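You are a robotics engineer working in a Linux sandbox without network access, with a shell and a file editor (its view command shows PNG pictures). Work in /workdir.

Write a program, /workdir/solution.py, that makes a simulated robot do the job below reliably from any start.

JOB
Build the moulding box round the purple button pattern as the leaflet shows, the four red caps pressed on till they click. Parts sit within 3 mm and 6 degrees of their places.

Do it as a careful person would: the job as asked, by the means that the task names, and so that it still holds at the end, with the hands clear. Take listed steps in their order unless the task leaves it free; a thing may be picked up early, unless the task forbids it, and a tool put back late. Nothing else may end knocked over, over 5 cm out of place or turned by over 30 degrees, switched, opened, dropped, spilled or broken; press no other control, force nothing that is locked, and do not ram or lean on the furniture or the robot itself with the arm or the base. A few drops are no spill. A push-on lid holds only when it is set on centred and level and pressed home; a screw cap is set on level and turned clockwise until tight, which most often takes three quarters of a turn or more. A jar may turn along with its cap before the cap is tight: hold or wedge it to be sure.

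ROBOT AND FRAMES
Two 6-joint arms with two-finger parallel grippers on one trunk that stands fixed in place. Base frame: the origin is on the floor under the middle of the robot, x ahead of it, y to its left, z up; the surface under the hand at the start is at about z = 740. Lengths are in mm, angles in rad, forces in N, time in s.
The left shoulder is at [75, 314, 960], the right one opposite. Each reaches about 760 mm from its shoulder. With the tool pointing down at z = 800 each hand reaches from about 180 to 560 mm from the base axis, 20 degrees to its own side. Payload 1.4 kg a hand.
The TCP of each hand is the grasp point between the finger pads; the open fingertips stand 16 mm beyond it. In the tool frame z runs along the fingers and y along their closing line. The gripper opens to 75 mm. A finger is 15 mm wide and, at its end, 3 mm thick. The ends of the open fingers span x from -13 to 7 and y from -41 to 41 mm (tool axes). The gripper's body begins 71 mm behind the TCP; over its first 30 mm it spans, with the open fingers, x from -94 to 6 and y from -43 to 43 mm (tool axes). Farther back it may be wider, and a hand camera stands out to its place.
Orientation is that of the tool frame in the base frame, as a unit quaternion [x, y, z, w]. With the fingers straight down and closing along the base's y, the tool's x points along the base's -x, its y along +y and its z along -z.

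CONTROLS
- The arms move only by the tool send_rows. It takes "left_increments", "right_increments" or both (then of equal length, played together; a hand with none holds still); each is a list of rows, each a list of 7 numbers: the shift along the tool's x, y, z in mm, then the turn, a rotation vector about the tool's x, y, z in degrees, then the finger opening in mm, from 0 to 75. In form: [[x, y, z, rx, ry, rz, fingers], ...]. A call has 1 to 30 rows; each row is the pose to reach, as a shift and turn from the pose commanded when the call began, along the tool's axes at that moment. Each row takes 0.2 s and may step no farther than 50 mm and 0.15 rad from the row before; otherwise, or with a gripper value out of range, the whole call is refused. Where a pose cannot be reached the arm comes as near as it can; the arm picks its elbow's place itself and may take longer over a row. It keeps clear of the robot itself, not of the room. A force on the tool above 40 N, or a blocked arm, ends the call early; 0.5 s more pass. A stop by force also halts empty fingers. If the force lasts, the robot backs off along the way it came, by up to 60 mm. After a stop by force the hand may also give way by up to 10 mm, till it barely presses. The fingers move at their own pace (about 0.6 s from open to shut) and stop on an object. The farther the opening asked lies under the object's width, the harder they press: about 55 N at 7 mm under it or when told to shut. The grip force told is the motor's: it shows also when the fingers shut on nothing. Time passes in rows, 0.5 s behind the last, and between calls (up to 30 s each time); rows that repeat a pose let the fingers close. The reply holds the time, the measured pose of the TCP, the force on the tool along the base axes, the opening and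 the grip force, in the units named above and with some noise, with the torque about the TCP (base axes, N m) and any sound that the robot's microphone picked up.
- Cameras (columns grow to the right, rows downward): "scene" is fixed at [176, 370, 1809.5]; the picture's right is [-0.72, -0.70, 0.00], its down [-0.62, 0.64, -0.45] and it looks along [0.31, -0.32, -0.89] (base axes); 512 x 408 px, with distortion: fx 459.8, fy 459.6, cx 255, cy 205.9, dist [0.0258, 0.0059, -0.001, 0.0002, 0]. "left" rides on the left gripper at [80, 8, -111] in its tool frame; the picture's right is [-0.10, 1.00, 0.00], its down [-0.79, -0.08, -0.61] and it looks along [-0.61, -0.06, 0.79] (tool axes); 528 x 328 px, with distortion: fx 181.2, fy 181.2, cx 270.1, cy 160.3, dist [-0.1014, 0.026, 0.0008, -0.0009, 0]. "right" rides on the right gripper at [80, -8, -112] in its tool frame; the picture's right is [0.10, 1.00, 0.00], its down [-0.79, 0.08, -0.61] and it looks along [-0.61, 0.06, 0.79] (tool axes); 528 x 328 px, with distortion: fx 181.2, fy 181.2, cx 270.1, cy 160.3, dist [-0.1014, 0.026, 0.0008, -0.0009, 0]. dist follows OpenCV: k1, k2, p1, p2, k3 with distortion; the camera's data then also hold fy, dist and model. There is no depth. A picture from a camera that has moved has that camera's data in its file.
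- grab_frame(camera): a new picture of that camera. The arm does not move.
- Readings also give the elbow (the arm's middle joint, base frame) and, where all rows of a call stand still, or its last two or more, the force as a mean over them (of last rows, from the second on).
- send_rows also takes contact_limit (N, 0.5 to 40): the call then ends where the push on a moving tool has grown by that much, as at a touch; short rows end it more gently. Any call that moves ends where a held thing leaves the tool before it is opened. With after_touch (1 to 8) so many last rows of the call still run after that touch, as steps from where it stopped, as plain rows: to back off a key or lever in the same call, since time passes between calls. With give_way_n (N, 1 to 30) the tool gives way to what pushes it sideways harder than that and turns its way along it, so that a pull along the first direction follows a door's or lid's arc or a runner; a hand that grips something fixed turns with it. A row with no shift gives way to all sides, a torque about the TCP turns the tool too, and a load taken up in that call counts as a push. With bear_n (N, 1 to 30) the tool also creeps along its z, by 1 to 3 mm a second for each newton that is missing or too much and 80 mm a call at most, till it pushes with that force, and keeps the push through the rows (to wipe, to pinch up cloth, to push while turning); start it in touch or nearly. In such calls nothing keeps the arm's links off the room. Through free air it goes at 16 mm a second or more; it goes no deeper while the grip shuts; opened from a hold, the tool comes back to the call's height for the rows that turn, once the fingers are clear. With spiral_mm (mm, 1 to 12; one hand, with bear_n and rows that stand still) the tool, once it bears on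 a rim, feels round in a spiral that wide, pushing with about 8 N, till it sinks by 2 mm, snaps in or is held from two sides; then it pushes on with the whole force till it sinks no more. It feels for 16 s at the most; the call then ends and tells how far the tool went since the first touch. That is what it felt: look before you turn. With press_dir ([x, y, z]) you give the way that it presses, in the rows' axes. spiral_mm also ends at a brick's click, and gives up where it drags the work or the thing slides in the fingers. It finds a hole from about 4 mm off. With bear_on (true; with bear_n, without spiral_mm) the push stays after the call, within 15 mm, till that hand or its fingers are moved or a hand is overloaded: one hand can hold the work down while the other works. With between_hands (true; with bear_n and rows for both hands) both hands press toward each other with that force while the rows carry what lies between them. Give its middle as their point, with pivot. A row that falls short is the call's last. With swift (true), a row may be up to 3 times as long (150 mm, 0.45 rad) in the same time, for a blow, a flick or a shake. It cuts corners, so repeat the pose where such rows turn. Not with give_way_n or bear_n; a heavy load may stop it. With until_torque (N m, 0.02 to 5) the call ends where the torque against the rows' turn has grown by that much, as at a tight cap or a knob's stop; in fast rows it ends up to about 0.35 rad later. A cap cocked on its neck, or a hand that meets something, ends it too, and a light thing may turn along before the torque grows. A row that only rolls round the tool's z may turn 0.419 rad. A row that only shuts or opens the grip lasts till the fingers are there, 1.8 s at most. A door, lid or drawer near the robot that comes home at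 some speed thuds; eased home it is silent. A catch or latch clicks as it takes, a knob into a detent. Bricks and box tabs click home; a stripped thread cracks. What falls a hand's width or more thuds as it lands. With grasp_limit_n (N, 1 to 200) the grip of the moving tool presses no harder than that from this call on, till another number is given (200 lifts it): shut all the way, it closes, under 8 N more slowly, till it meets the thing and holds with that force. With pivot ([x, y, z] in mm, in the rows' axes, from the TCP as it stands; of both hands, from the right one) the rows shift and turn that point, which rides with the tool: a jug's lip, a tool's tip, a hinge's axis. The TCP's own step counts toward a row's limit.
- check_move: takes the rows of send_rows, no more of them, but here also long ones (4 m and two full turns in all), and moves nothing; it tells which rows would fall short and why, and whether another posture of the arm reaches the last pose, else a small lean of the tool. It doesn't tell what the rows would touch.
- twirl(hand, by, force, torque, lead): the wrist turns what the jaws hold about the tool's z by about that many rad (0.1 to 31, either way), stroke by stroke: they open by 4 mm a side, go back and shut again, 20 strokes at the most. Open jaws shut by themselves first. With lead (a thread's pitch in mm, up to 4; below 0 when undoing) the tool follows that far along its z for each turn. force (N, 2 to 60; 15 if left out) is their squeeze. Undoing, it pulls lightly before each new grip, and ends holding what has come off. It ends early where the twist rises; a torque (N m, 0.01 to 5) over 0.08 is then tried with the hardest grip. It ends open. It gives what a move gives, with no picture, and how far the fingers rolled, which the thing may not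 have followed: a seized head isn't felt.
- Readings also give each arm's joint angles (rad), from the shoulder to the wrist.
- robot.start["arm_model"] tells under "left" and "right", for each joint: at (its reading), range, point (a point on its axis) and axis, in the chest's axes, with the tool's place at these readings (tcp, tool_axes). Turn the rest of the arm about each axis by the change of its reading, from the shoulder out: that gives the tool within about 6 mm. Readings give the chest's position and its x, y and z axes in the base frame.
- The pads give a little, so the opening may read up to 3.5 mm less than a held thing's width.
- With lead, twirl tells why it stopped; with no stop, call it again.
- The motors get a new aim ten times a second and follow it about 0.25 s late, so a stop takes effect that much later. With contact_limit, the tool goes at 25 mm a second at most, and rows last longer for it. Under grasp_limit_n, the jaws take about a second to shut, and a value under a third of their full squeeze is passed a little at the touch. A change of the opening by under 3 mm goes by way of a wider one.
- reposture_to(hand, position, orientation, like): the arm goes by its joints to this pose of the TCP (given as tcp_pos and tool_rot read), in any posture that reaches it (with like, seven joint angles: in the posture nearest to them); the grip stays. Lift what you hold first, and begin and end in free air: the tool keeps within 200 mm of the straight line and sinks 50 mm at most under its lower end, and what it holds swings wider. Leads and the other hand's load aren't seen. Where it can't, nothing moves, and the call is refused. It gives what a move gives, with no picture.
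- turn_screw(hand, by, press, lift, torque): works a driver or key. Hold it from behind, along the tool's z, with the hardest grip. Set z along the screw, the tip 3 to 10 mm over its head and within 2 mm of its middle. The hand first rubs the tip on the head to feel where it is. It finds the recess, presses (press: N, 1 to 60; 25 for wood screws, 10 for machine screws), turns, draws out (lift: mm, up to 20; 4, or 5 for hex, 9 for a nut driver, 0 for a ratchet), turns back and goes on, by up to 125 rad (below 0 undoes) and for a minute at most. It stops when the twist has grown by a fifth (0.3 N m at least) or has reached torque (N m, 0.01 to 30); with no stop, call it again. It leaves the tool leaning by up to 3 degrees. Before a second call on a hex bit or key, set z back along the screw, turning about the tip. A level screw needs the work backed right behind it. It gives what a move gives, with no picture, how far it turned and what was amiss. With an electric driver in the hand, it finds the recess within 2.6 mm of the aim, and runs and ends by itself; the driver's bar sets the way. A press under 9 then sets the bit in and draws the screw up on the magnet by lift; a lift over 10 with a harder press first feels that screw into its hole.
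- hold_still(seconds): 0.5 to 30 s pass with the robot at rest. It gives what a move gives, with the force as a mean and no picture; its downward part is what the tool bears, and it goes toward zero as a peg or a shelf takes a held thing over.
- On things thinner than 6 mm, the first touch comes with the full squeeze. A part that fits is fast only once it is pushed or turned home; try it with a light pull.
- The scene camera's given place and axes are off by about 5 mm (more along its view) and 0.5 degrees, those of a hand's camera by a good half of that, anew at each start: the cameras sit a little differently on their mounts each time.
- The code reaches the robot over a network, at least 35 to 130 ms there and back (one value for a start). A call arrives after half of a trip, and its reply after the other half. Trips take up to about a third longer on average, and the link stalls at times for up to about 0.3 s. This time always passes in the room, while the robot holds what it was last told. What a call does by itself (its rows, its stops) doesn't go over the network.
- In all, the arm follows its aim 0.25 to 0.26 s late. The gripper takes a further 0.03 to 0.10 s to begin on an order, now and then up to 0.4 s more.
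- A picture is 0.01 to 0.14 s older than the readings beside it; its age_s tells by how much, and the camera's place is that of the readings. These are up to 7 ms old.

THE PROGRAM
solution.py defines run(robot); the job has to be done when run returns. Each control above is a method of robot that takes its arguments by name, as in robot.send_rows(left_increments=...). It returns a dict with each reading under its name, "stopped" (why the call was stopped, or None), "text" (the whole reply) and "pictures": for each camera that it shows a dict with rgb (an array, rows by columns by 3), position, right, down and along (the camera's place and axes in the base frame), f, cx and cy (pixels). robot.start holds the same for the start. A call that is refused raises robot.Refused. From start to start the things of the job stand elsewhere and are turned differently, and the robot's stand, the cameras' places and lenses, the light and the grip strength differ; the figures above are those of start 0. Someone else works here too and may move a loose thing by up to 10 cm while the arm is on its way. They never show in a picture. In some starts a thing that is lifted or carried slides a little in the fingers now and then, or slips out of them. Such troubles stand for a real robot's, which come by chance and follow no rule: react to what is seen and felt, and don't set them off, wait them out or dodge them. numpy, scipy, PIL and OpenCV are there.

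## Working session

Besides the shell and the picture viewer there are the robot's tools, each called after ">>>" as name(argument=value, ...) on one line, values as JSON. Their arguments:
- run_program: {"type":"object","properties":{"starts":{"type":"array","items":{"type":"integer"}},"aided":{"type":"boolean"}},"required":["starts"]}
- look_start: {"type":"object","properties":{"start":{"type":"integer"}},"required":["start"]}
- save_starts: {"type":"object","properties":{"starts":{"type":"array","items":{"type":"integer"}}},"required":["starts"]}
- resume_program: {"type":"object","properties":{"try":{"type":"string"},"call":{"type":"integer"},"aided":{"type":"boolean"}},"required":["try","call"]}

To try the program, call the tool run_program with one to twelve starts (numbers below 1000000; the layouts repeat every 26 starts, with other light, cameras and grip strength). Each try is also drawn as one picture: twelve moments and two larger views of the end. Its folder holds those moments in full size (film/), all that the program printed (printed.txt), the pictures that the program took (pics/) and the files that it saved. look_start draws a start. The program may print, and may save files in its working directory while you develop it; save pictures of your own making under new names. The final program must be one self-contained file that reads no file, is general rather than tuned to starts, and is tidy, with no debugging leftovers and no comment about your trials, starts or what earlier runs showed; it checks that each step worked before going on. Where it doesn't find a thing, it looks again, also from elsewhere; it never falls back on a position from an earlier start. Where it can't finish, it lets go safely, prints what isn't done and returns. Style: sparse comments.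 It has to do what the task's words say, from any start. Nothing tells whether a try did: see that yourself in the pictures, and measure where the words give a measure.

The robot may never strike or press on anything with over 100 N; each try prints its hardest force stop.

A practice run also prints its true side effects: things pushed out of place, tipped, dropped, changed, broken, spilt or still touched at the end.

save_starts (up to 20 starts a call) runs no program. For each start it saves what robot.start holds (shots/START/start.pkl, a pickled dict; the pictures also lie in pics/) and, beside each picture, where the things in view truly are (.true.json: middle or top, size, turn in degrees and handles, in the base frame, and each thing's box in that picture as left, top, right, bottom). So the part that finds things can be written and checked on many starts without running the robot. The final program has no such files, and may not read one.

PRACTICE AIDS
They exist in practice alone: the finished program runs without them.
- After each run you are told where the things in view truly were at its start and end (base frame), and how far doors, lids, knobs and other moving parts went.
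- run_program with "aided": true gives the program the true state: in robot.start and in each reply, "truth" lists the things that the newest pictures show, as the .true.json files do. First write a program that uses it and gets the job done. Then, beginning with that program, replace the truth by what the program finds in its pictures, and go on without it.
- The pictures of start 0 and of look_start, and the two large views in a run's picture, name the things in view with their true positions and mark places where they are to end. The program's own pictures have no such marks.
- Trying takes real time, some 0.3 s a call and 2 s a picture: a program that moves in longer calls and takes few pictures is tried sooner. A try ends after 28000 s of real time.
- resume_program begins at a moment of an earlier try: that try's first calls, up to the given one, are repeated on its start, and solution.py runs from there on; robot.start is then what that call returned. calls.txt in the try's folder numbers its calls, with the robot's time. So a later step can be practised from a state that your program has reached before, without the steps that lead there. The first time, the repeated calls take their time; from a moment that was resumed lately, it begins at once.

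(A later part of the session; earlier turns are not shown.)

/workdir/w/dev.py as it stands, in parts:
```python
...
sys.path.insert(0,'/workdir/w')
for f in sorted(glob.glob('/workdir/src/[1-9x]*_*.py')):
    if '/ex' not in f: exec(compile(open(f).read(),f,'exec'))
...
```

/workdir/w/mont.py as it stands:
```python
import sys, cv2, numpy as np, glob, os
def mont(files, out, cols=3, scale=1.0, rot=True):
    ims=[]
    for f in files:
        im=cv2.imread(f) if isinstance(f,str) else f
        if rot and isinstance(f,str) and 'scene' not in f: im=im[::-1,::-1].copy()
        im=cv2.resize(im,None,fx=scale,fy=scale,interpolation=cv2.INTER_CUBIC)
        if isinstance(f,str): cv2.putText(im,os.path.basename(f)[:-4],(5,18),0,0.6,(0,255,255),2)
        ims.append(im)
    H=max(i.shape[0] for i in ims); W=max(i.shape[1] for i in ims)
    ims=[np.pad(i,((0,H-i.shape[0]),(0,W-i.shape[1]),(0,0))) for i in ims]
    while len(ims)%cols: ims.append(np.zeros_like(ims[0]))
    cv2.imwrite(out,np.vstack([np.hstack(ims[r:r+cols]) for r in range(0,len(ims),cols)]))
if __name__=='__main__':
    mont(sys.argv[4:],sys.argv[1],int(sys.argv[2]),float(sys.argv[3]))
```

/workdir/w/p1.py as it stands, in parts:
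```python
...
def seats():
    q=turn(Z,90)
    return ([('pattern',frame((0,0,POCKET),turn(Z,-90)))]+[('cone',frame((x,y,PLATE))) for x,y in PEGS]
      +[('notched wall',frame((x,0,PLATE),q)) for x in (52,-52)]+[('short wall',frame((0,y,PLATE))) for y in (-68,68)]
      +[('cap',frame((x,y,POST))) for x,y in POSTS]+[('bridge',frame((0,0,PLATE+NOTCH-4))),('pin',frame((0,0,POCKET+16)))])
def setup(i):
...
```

View /workdir/w/a.png

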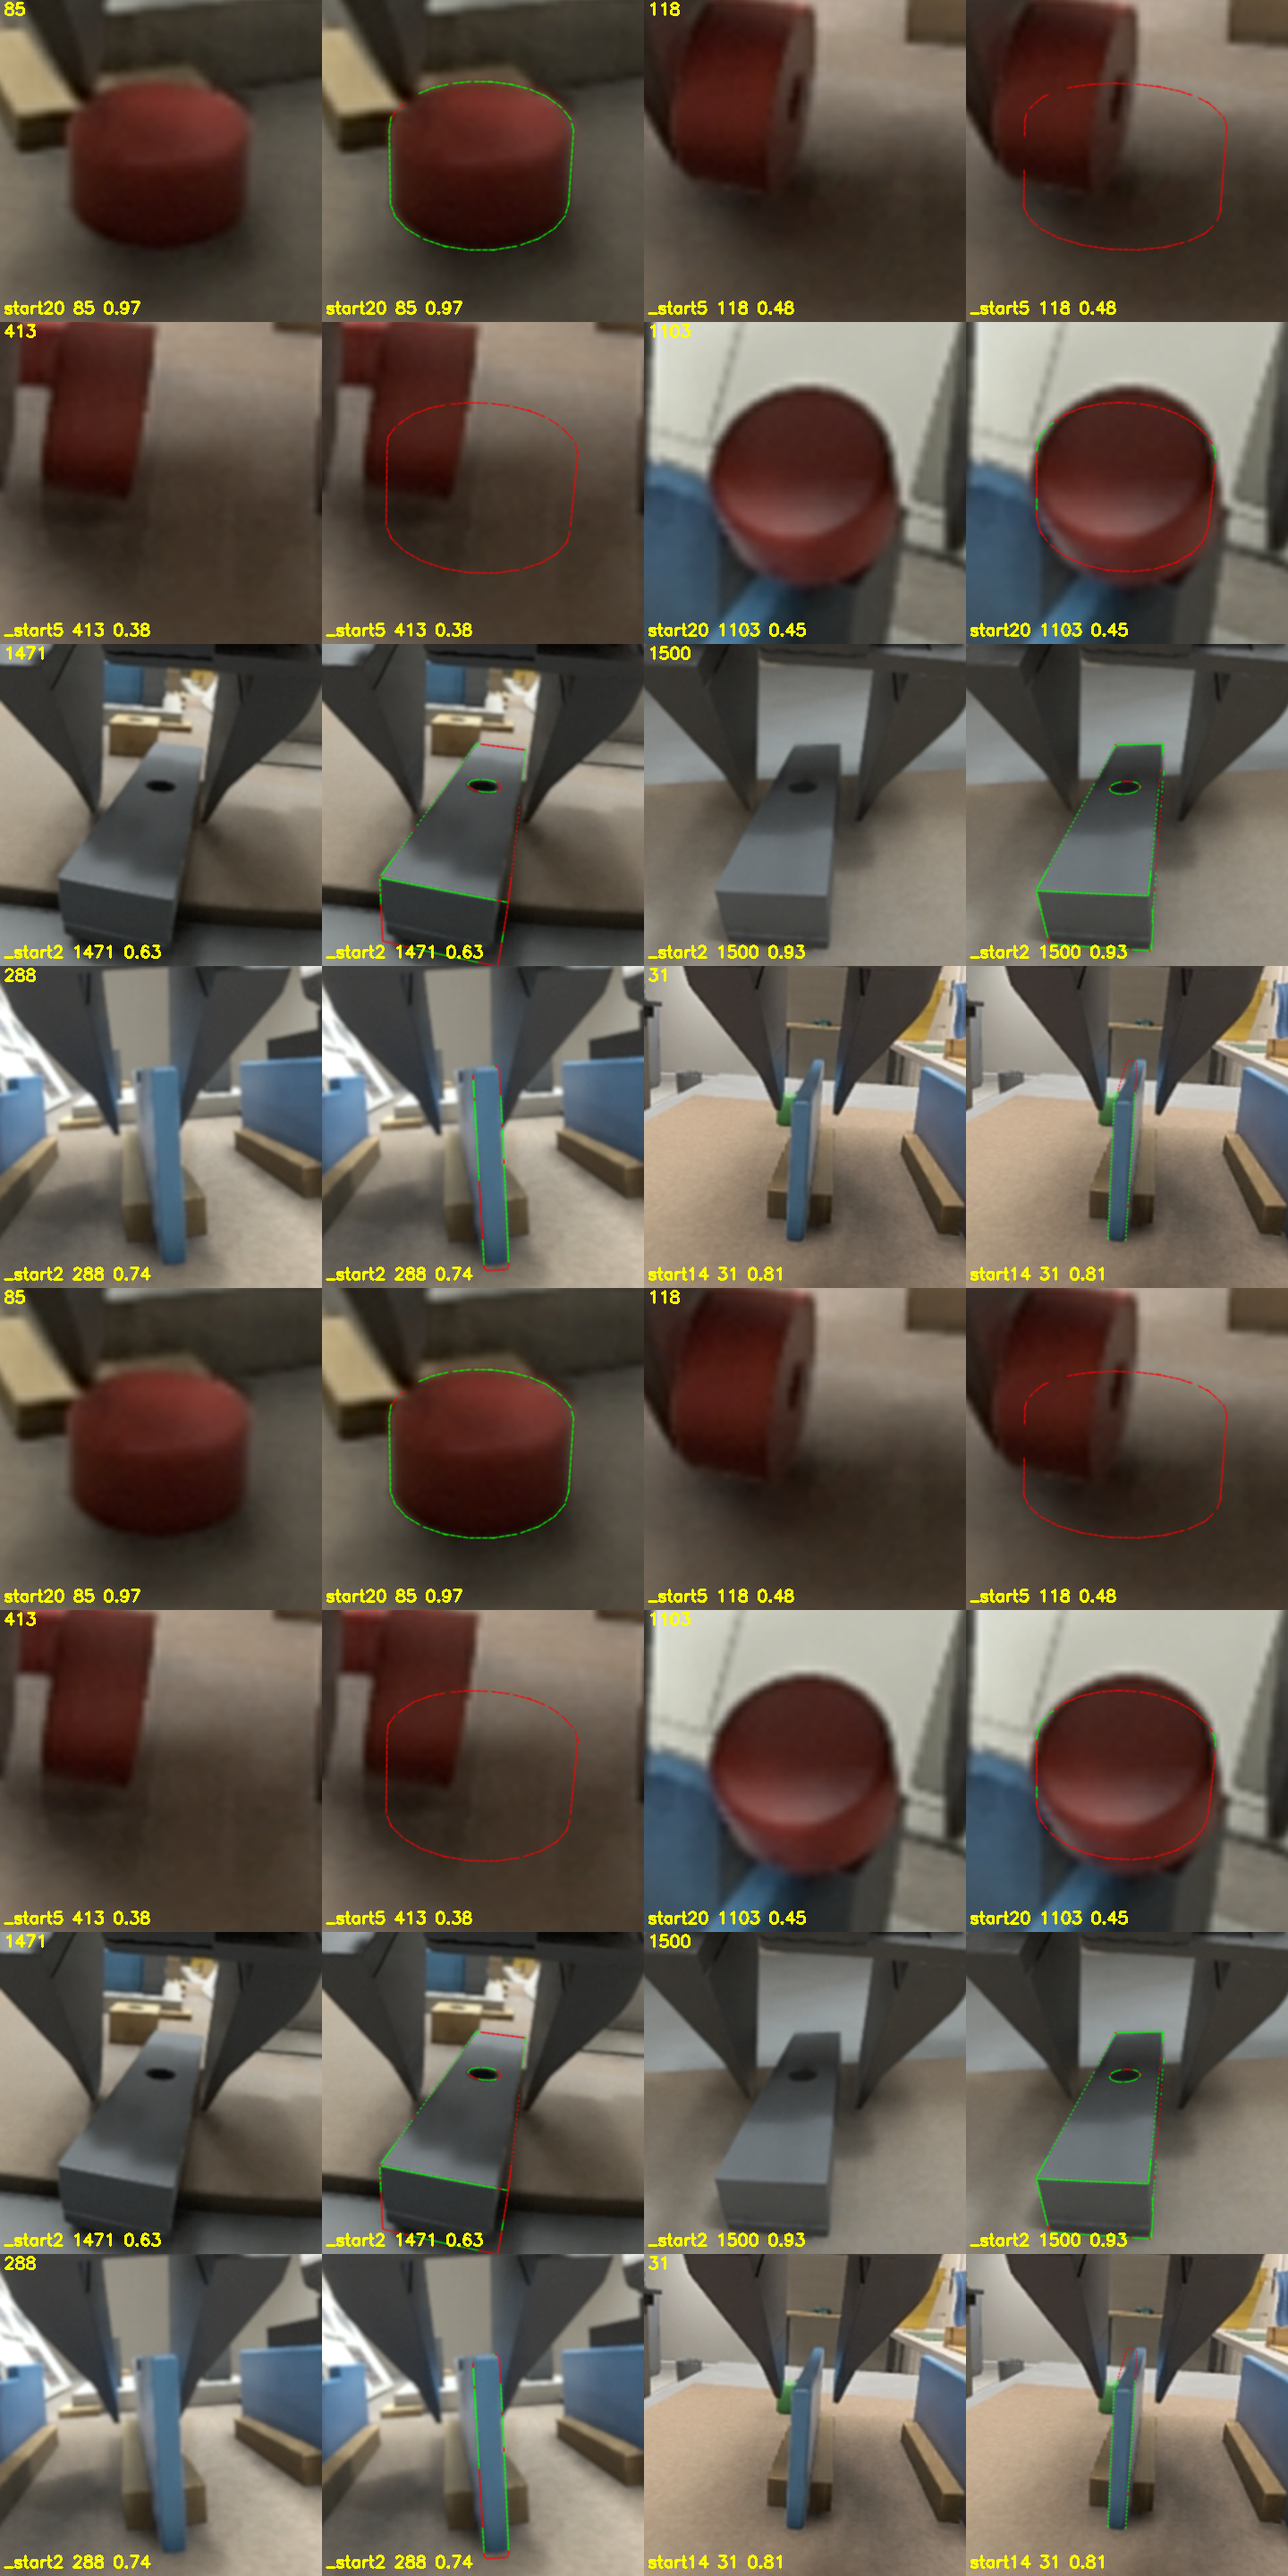

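```bash
cd /workdir && sed -i "s#for f in sorted(glob.glob('/workdir/src/\[1-9x\]\*_\*.py')):#for f in sorted(glob.glob('/workdir/src/[1-9x]*_*.py'), key=lambda f: f.replace('x_log', '8x')):#" w/dev.py && head -4 w/dev.py && sed -i 's/PLATE+NOTCH-4)/PLATE+NOTCH-4.6)/' w/p1.py && (timeout 560 python3 w/p1.py 0 1 2 3 4 5 6 7 8 9 10 11 12 > w/p_a.txt 2>&1 & timeout 560 python3 w/p1.py 13 14 15 16 17 18 19 20 21 22 23 24 25 > w/p_b.txt 2>&1; wait); cat w/p_a.txt w/p_b.txt | cut -c1-200
```

```text
import pickle, sys, time, glob, json, os
sys.path.insert(0,'/workdir/w')
for f in sorted(glob.glob('/workdir/src/[1-9x]*_*.py'), key=lambda f: f.replace('x_log', '8x')):
    if '/ex' not in f: exec(compile(open(f).read(),f,'exec'))
```

```bash
cd /workdir; ls -la w/p_a.txt; timeout 250 python3 -u w/p1.py 2 3 4 2>&1 | cut -c1-200; ps aux --sort=-%cpu | head -5 | cut -c1-150
```

```text
-rw-r--r-- 1 agent agent 0 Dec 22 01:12 w/p_a.txt
== layout 2 [515.  30. 749.]
pattern      [8.8] pattern w54 r lean 0 bend 1.57 j4 0.00 j5 -1.08 rock 0 tw 0 -> r lean 0 bend 1.34 j4 0.00 j5 1.05 PARK [ -80. -190.    0.] -45 tilt 0
             [2.5] pattern w54 l lean 36 bend 0.90 j4 0.07 j5 0.09 rock 0 tw 0 -> l lean 36 bend 0.93 j4 -0.57 j5 -1.07 up 0 tilt 0
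cpu 56
== layout 3 [515. -70. 749.]
cpu 39
== layout 4 [565. -20. 749.]
pattern      [6.5] pattern w54 l lean 42 bend 1.51 j4 -0.59 j5 -0.84 rock 0 tw 0 -> l lean 43 bend 0.72 j4 -0.59 j5 -1.02 up 4 tilt 8
cone         [7.6] notched wall w6 l lean 18 bend 0.46 j4 0.02 j5 1.63 rock 18 tw 0 -> l lean 0 bend 1.25 j4 0.00 j5 -1.29 PARK [-90. 245.   0.] 90 tilt 0
             [7.8] cone w16 l lean 42 bend 0.68 j4 -0.26 j5 -0.31 rock 0 tw 0 -> l lean 47 bend 0.94 j4 -0.20 j5 -0.19 up 1 tilt 5
notched wall [8.2] notched wall w6 l lean 36 bend 1.39 j4 -0.63 j5 -1.58 rock 0 tw 0 -> l lean 36 bend 0.77 j4 -0.55 j5 -0.99 up 8 tilt 0
cpu 47
USER       PID %CPU %MEM    VSZ   RSS TTY      STAT START   TIME COMMAND
root        48  1.7  0.0      0     0 ?        S    Dec21   7:00 [kswapd0]
root         1  0.4  0.3  68160 13920 ?        S<Ll Dec21   1:51 /process_api --firecracker-init --addr 0.0.0.0:2024 --max-ws-buffer-size 32768 --bloc
root      5442  0.3  0.0      0     0 ?        I    01:02   0:05 [kdamond.0]
```

>>> run_program(starts=[3,22,12], aided=true)

```text
start 3: the program ran to its end; ended at 845 s after 515 calls; force stops 0; side effects: none; picture: runs/018_start3/film.png
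truly, at the start (base frame, mm): purple button pattern middle [328.0, -49.0, 758.0], turned -3.0 degrees; green locating cone middle [381.0, 55.0, 759.0], turned 152.0 degrees; notched mould wall middle [545.0, 175.0, 773.0], turned -90.0 degrees; short mould wall middle [425.0, 175.0, 773.0], turned -90.0 degrees; green locating cone middle [606.0, -194.0, 759.0], turned 150.0 degrees; notched mould wall middle [605.0, 175.0, 773.0], turned -90.0 degrees; short mould wall middle [485.0, 175.0, 773.0], turned -90.0 degrees; grey sprue bridge middle [383.0, -427.0, 759.0], turned -114.0 degrees; yellow sprue pin middle [556.0, -327.0, 784.0], turned 97.0 degrees; red post cap middle [472.0, -216.0, 756.0], turned 95.0 degrees; red post cap middle [387.0, -206.0, 756.0], turned -86.0 degrees; red post cap middle [486.0, -285.0, 756.0], turned 104.0 degrees; red post cap middle [621.0, -320.0, 756.0], turned 98.0 degrees; slotted mould base middle [515.0, -70.0, 786.0], turned -90.0 degrees; mould work board middle [580.0, -70.0, 757.0], turned -90.0 degrees
truly, at the end (base frame, mm): purple button pattern middle [515.0, -71.0, 773.0], turned -90.0 degrees; green locating cone middle [515.0, -17.0, 779.0], turned -141.0 degrees; notched mould wall middle [567.0, -70.0, 793.0], turned -90.0 degrees; short mould wall middle [515.0, -139.0, 793.0], turned -180.0 degrees; green locating cone middle [515.0, -124.0, 779.0], turned -82.0 degrees; notched mould wall middle [463.0, -70.0, 793.0], turned -90.0 degrees; short mould wall middle [515.0, -2.0, 793.0], turned 0.0 degrees; grey sprue bridge middle [513.0, -69.0, 815.0], turned -90.0 degrees; yellow sprue pin middle [514.0, -69.0, 816.0], turned 122.0 degrees; red post cap middle [567.0, -2.0, 824.0], turned 174.0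 degrees; red post cap middle [463.0, -2.0, 824.0], turned -70.0 degrees; red post cap middle [567.0, -138.0, 824.0], turned 113.0 degrees; red post cap middle [463.0, -138.0, 824.0], turned 114.0 degrees
The moulding box is built.
cpu 169 calls 515

start 22: the program ran to its end; ended at 130 s after 62 calls; force stops 0; side effects: none; picture: runs/018_start22/film.png
truly, at the start (base frame, mm): purple button pattern middle [414.0, 273.0, 758.0], turned -8.0 degrees; green locating cone middle [622.0, 375.0, 759.0], turned 22.0 degrees; notched mould wall middle [595.0, 375.0, 773.0], turned -90.0 degrees; short mould wall middle [475.0, 375.0, 773.0], turned -90.0 degrees; green locating cone middle [425.0, -287.0, 748.0], turned 166.0 degrees; notched mould wall middle [655.0, 375.0, 773.0], turned -90.0 degrees; short mould wall middle [535.0, 375.0, 773.0], turned -90.0 degrees; grey sprue bridge middle [564.0, -68.0, 759.0], turned 163.0 degrees; yellow sprue pin middle [376.0, -194.0, 784.0], turned 76.0 degrees; red post cap middle [463.0, -95.0, 756.0], turned -95.0 degrees; red post cap middle [670.0, -207.0, 756.0], turned -110.0 degrees; red post cap middle [416.0, -2.0, 756.0], turned 155.0 degrees; red post cap middle [456.0, -195.0, 756.0], turned -136.0 degrees; slotted mould base middle [565.0, 130.0, 786.0], turned -90.0 degrees; mould work board middle [630.0, 130.0, 757.0], turned -90.0 degrees
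truly, at the end (base frame, mm): purple button pattern middle [565.0, 131.0, 773.0], turned -90.0 degrees; green locating cone middle [622.0, 375.0, 759.0], turned 22.0 degrees; notched mould wall middle [595.0, 375.0, 773.0], turned -90.0 degrees; short mould wall middle [475.0, 375.0, 773.0], turned -90.0 degrees; green locating cone middle [425.0, -287.0, 748.0], turned 166.0 degrees; notched mould wall middle [655.0, 375.0, 773.0], turned -90.0 degrees; short mould wall middle [535.0, 375.0, 773.0], turned -90.0 degrees; grey sprue bridge middle [564.0, -68.0, 759.0], turned 163.0 degrees; yellow sprue pin middle [376.0, -194.0, 784.0], turned 76.0 degrees; red post cap middle [463.0, -95.0, 756.0], turned -95.0 degrees; red post cap middle [670.0, -207.0, 756.0], turned -110.0 degrees; red post cap middle [416.0, -2.0, 756.0], turned 155.0 degrees; red post cap middle [456.0, -195.0, 756.0], turned -136.0 degrees
Stopped: the cone can't be brought to its place
Not done: cone, cone, notched wall, notched wall, short wall, short wall, cap, cap, cap, cap, bridge, pin
cpu 44 calls 62

start 12: the program ran to its end; ended at 893 s after 513 calls; force stops 0; side effects: none; picture: runs/018_start12/film.png
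truly, at the start (base frame, mm): purple button pattern middle [407.0, 87.0, 758.0], turned 61.0 degrees; green locating cone middle [453.0, -59.0, 759.0], turned -56.0 degrees; notched mould wall middle [595.0, 325.0, 773.0], turned -90.0 degrees; short mould wall middle [475.0, 325.0, 773.0], turned -90.0 degrees; green locating cone middle [480.0, -187.0, 759.0], turned -169.0 degrees; notched mould wall middle [655.0, 325.0, 773.0], turned -90.0 degrees; short mould wall middle [535.0, 325.0, 773.0], turned -90.0 degrees; grey sprue bridge middle [696.0, -244.0, 757.0], turned 7.0 degrees; yellow sprue pin middle [374.0, -144.0, 757.0], turned -75.0 degrees; red post cap middle [376.0, -59.0, 756.0], turned -70.0 degrees; red post cap middle [582.0, -324.0, 747.0], turned -51.0 degrees; red post cap middle [663.0, -74.0, 756.0], turned -104.0 degrees; red post cap middle [556.0, -226.0, 756.0], turned 72.0 degrees
truly, at the end (base frame, mm): purple button pattern middle [565.0, 80.0, 773.0], turned -90.0 degrees; notched mould wall middle [617.0, 79.0, 793.0], turned -90.0 degrees; short mould wall middle [566.0, 12.0, 793.0], turned 0.0 degrees; green locating cone middle [566.0, 26.0, 779.0], turned -140.0 degrees; notched mould wall middle [513.0, 79.0, 793.0], turned -90.0 degrees; short mould wall middle [565.0, 148.0, 793.0], turned -180.0 degrees; grey sprue bridge middle [564.0, 79.0, 815.0], turned -90.0 degrees; yellow sprue pin middle [565.0, 79.0, 816.0], turned 25.0 degrees; red post cap middle [617.0, 148.0, 824.0], turned -38.0 degrees; red post cap middle [617.0, 12.0, 824.0], turned -37.0 degrees; red post cap middle [513.0, 12.0, 824.0], turned -117.0 degrees; red post cap middle [513.0, 148.0, 824.0], turned 177.0 degrees
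The moulding box is built.
cpu 186 calls 513
```

```bash
cd /workdir; cat > w/s.sh <<'EOF'
grep -E "=====|FETCH|DELIVER|PECK|FEEL|CHECK|TEXT|DROPPED|gone|found|shut|Error|Trouble|SLID|unfitted|UNSEATED|INSPECT" runs/$1/trace.txt | cut -c1-150
EOF
sh w/s.sh 018_start12
```

```text
[25 56s] found pattern [-157.38    7.12    8.01] 0.00
[25 56s] found cone [-111.76 -138.82   10.01] 0.00
[25 56s] found cone [ -84.7  -266.63   10.01] 0.00
[25 56s] found cap [-188.95 -138.84    7.01] 0.00
[25 56s] found cap [  -8.64 -305.99    7.01] 0.00
[25 56s] found cap [  17.4  -403.65   -1.49] 0.00
[25 56s] found cap [  99.13 -154.18    7.01] 0.00
[25 56s] found bridge [ 133.96 -327.88    9.8 ] 2.39
[25 56s] found pin [-175.15 -222.06   11.06] 77.56
[25 56s] ===== pattern
[25 56s] FETCH pattern left 3.80 [-157.38    7.12    8.01] lean 36.00 opening 72 rise 22.45
[36 87s] shut 0.94 52.60 54
[39 90s] DELIVER True [-0.    0.   17.18] tilt 4.00 lean 35.90 depth 4.66
[55 118s] PECK 0 0 read [-0.52  0.35 -3.43]
[58 121s] FEEL [-0.24  0.29 -4.87 -0.62  0.22  0.12] read [-0.52  0.26 -5.92]
[62 126s] CHECK pattern 1.00 1.00 94 [ 0.47 -0.41  0.17] [-0.13  0.45 -0.41  0.17  0.05  0.  ]
[62 126s] ===== cone
[62 126s] FETCH cone left 2.72 [-111.76 -138.82   10.01] lean 24.00 opening 34 rise 29.00
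[80 160s] shut inf 34.00 16
[83 165s] FETCH cone left 3.35 [-112.51 -137.36   10.  ] lean 11.97 opening 34 rise 28.23
[93 185s] shut 0.77 14.40 16
[96 188s] DELIVER True [-0.   54.   20.69] tilt 5.00 lean 16.94 depth 6.80
[107 214s] PECK 0 0 read [-0.37  0.09 -2.45]
[110 218s] FEEL [ 0.05 -1.02 -7.09 -0.78  0.05 -0.08] read [ 0.05 -0.97 -7.07]
[114 223s] CHECK cone 1.00 0.87 45 [ 0.27 -1.37  2.45] [-0.01 -0.27 -1.37 -2.43  0.3  -0.11]
[114 223s] ===== cone
[114 223s] FETCH cone right 4.57 [ -84.7  -266.63   10.01] lean 36.00 opening 34 rise 27.25
[125 250s] shut 0.37 14.80 16
[128 253s] DELIVER True [ -0. -54.  20.] tilt 0.00 lean 35.71 depth 6.80
[144 275s] PECK 0 0 read [-0.65 -0.17 -3.76]
[147 278s] FEEL [ 0.12  0.48 -6.5  -0.07  0.18  0.22] read [-0.02  0.33 -7.  ]
[151 283s] CHECK cone 1.00 0.96 75 [0.58 0.39 1.72] [-0.37 -0.45  0.39 -1.71 -0.22  0.48]
[151 283s] ===== notched wall
[151 283s] FETCH notched wall left 4.58 [ 30. 245.  23.] lean 36.00 opening 64.50 rise 20
[164 311s] shut 0.49 45.80 46.50
[167 313s] DELIVER True [52.  0. 36.] tilt 0.00 lean 35.16 depth 32.00
[178 329s] PECK 0 0 read [-0.63  0.46 -6.22]
[180 330s] FEEL [-0.41  0.29 -6.51  0.94  0.98 -0.21] read [-0.54  0.31 -5.88]
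[183 334s] FEEL [-0.07 -0.68 -5.95  0.23 -0.19  0.08] read [ 0.29 -0.7  -5.6 ]
[187 338s] CHECK notched wall 1.00 0.97 202 [ 0.54 -0.52  0.99] [ 0.54 -0.02 -0.52  0.25  0.88  0.38]
[187 338s] ===== notched wall
[187 338s] FETCH notched wall left 4.48 [ 90. 245.  23.] lean 36.00 opening 64.50 rise 20
[196 352s] shut 0.56 45.70 46.50
[199 355s] DELIVER True [-52.   0.  36.] tilt 0.00 lean 35.15 depth 32.00
[213 373s] PECK 0 0 read [-0.69  0.78 -8.34]
[215 374s] FEEL [-0.38  0.63 -8.26  0.27  0.94 -0.07] read [-0.31  0.81 -7.99]
[218 378s] FEEL [-0.09  0.76 -4.89  0.28  0.43  0.1 ] read [ 0.1   0.91 -4.57]
[222 382s] CHECK notched wall 0.98 0.98 213 [ 0.31 -0.26  0.59] [ 0.24 -0.19 -0.26  0.04  0.59  0.03]
[222 382s] ===== short wall
[222 382s] FETCH short wall left 2.17 [-90.  245.   23.7] lean 36.00 opening 24 rise 33.95
[231 405s] shut 0.41 4.90 6
[234 408s] DELIVER True [  0. -68.  28.] tilt 0.00 lean 36.72 depth 40.00
[244 426s] PECK 0 0 read [-0.38 -0.32 -2.26]
[247 429s] FEEL [ 0.17 -0.05 -7.68 -0.55  0.5  -0.14] read [ 0.19 -0.31 -7.27]
[250 434s] FEEL [ 1.04 -0.18 -1.4  -0.52  0.01 -0.1 ] read [ 1.35 -0.17 -1.16]
[254 439s] CHECK short wall 0.88 1.00 51 [0.11 0.02 0.54] [ 0.07  0.09  0.02 -0.46  0.13 -0.25]
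[254 439s] ===== short wall
[254 439s] FETCH short wall left 0.66 [-30.  245.   23.7] lean 24.00 opening 24 rise 33.57
[265 459s] shut 0.70 5.00 6
[268 462s] DELIVER True [ 0. 68. 20.] tilt 0.00 lean 24.27 depth 48.00
[281 485s] PECK 0 0 read [-0.54 -0.32 -4.14]
[284 488s] FEEL [ -0.44  -0.46 -13.33  -0.59   0.45  -0.12] read [ -0.67  -0.65 -13.21]
[287 494s] FEEL [ 0.03 -0.08 -0.17 -0.15  0.12 -0.27] read [ 0.33  0.01 -0.33]
[291 499s] CHECK short wall 0.91 0.87 69 [ 1.08 -0.35  3.27] [-0.09 -1.07 -0.35 -3.27  0.02 -0.09]
[291 499s] ===== cap
[291 499s] FETCH cap left 2.36 [-188.95 -138.84    7.01] lean 36.00 opening 46 rise 23.85
[300 529s] shut 1.01 26.90 28
[303 532s] DELIVER True [52. 68. 68.] tilt 0.00 lean 33.77 depth 6.80
[312 545s] PECK 0 0 read [-0.46  0.06 -4.38]
[315 548s] FEEL [ 0.92 -0.12 -5.63  0.23  0.32 -0.21] read [ 0.84 -0.01 -5.54]
[316 551s] TEXT heard: snap
[321 556s] CHECK cap 1.00 1.00 86 [0.45 0.49 0.48] [-0.43 -0.14  0.49  0.22 -0.42  0.7 ]
[321 556s] ===== cap
[321 556s] FETCH cap right 3.60 [  17.4  -403.65   -1.49] lean 48.00 opening 46 rise 23.85
[332 584s] shut 0.88 26.60 28
[335 587s] SLID [ 2.78 -0.24 -2.17  0.17  5.22  0.03]
[335 587s] DELIVER True [ 52. -68.  68.] tilt 0.00 lean 53.07 depth 6.80
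[345 603s] PECK 0 0 read [-0.92 -0.24 -2.64]
[348 606s] FEEL [ 1.19  0.41 -6.05 -0.2   0.07 -0.78] read [ 1.    0.98 -6.26]
[349 610s] TEXT stopped in row 5 (right hand): the arm was blocked; the commanded pose is now the measured one
[351 613s] TEXT stopped in row 6 (right hand): the arm was blocked; the commanded pose is now the measured one
[353 616s] TEXT stopped in row 7 (right hand): the arm was blocked; the commanded pose is now the measured one
[355 620s] TEXT heard: snap | stopped in row 8 (right hand): the arm was blocked; the commanded pose is now the measured one
[361 625s] CHECK cap 1.00 1.00 92 [0.17 0.01 0.39] [-0.16  0.07  0.01  0.39  0.03  0.23]
[361 625s] ===== cap
[361 625s] FETCH cap right 3.57 [  -8.64 -305.99    7.01] lean 48.00 opening 46 rise 23.85
[369 642s] shut 0.59 26.90 28
[372 645s] DELIVER True [-52.  68.  68.] tilt 0.00 lean 47.68 depth 6.80
[380 661s] PECK 0 0 read [-0.17 -0.55 -6.24]
[382 662s] SLID [ 0.4   0.43 -1.15 -4.32  5.02 -0.  ]
[382 662s] FEEL [-0.76 -0.59 -6.1  -4.57  5.45  0.13] read [-0.88 -0.67 -6.44]
[383 665s] TEXT stopped in row 5 (right hand): the arm was blocked; the commanded pose is now the measured one
[385 668s] TEXT heard: snap | stopped in row 5 (right hand): the arm was blocked; the commanded pose is now the measured one
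[391 674s] CHECK cap 0.92 0.94 90 [0.15 0.07 0.73] [ 0.15  0.03  0.07  0.66  0.31 -0.11]
[391 674s] ===== cap
[391 674s] FETCH cap right 3.44 [  99.13 -154.18    7.01] lean 48.00 opening 46 rise 23.85
[400 690s] shut 1.10 26.40 28
[403 693s] SLID [ 2.14  0.45 -1.12 -1.36  5.27  0.06]
[403 693s] DELIVER True [-52. -68.  68.] tilt 0.00 lean 52.94 depth 6.80
[416 712s] PECK 0 0 read [ 0.28 -0.36 -3.08]
[419 716s] FEEL [ 2.05  0.53 -6.04  0.04  0.07 -0.39] read [ 2.3   0.3  -6.22]
[421 720s] TEXT stopped in row 3 (right hand): the arm was blocked; the commanded pose is now the measured one
[423 724s] TEXT heard: snap | stopped in row 6 (right hand): the arm was blocked; the commanded pose is now the measured one
[429 729s] CHECK cap 1.00 1.00 92 [0.44 0.34 0.58] [-0.43  0.07  0.34  0.23  0.53  0.85]
[429 729s] ===== bridge
[429 729s] FETCH bridge right 16.14 [ 133.96 -327.88    9.8 ] lean 46.02 opening 75 rise 32.84
[431 738s] FETCH bridge right 14.22 [ 129.87 -324.66    9.45] lean 50.98 opening 75 rise 32.29
[441 762s] shut 1.00 29.40 30
[444 764s] DELIVER True [-0.    0.   57.41] tilt 5.00 lean 48.88 depth 6.87
[460 791s] PECK 0 0 read [-0.42 -1.14 -4.44]
[463 794s] FEEL [ 1.14  0.33 -6.73 -0.22 -0.11 -0.29] read [ 1.34 -0.01 -7.06]
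[467 799s] CHECK bridge 0.98 0.98 362 [ 1.75 -0.08  0.22] [ 1.34 -1.12 -0.08 -0.2  -0.07 -0.08]
[467 799s] ===== pin
[467 799s] FETCH pin right 2.68 [-175.15 -222.06   11.06] lean 17.82 opening 44 rise 36.64
[475 814s] shut 0.72 24.20 26
[478 817s] DELIVER True [ 0.   0.  31.3] tilt 0.00 lean 61.96 depth 45.00
[492 838s] PECK 0 0 read [-1.28 -0.65 -7.95]
[494 839s] FEEL [-1.62 -0.67 -7.61 -0.39  0.53  0.1 ] read [-1.98 -0.1  -7.01]
[497 843s] FEEL [ 0.66 -0.12 -0.86 -0.15 -0.18 -0.38] read [ 0.95  0.67 -0.37]
[501 848s] CHECK pin 0.72 0.95 156 [ 0.2  -1.06  1.72] [-0.02 -0.2  -1.06  1.37 -1.04  0.47]
[511 881s] INSPECT pattern 0.87 23 [ 0.42 -0.31  0.1 ] 0.10 0.07
[511 881s] INSPECT cone 0.00 0 [ 0.27 -1.37  2.45] 0.00 0.00
[511 881s] INSPECT cone 0.00 0 [0.58 0.39 1.72] 0.11 0.06
[511 881s] INSPECT notched wall 1.00 28 [ 0.51 -1.32  1.42] 0.34 0.07
[511 881s] INSPECT notched wall 0.98 118 [ 0.54 -0.18  0.53] 0.53 0.11
[511 881s] INSPECT short wall 0.63 38 [ 0.6  -1.14  0.72] 0.48 0.13
[511 881s] INSPECT short wall 0.92 63 [ 0.13 -0.22  1.29] 1.09 0.07
[511 881s] INSPECT cap 0.99 78 [ 0.2  -0.05  0.62] 0.88 0.41
[511 881s] INSPECT cap 1.00 94 [0.16 0.23 0.9 ] 1.01 0.24
[511 881s] INSPECT cap 0.96 109 [0.17 0.29 1.19] 1.67 0.17
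[511 881s] INSPECT cap 0.99 135 [0.09 0.35 0.5 ] 1.65 0.16
[511 881s] INSPECT bridge 0.93 300 [1.08 0.49 0.72] 0.86 0.26
[511 881s] INSPECT pin 0.82 139 [ 0.96 -0.42  1.14] 0.70 0.39
```

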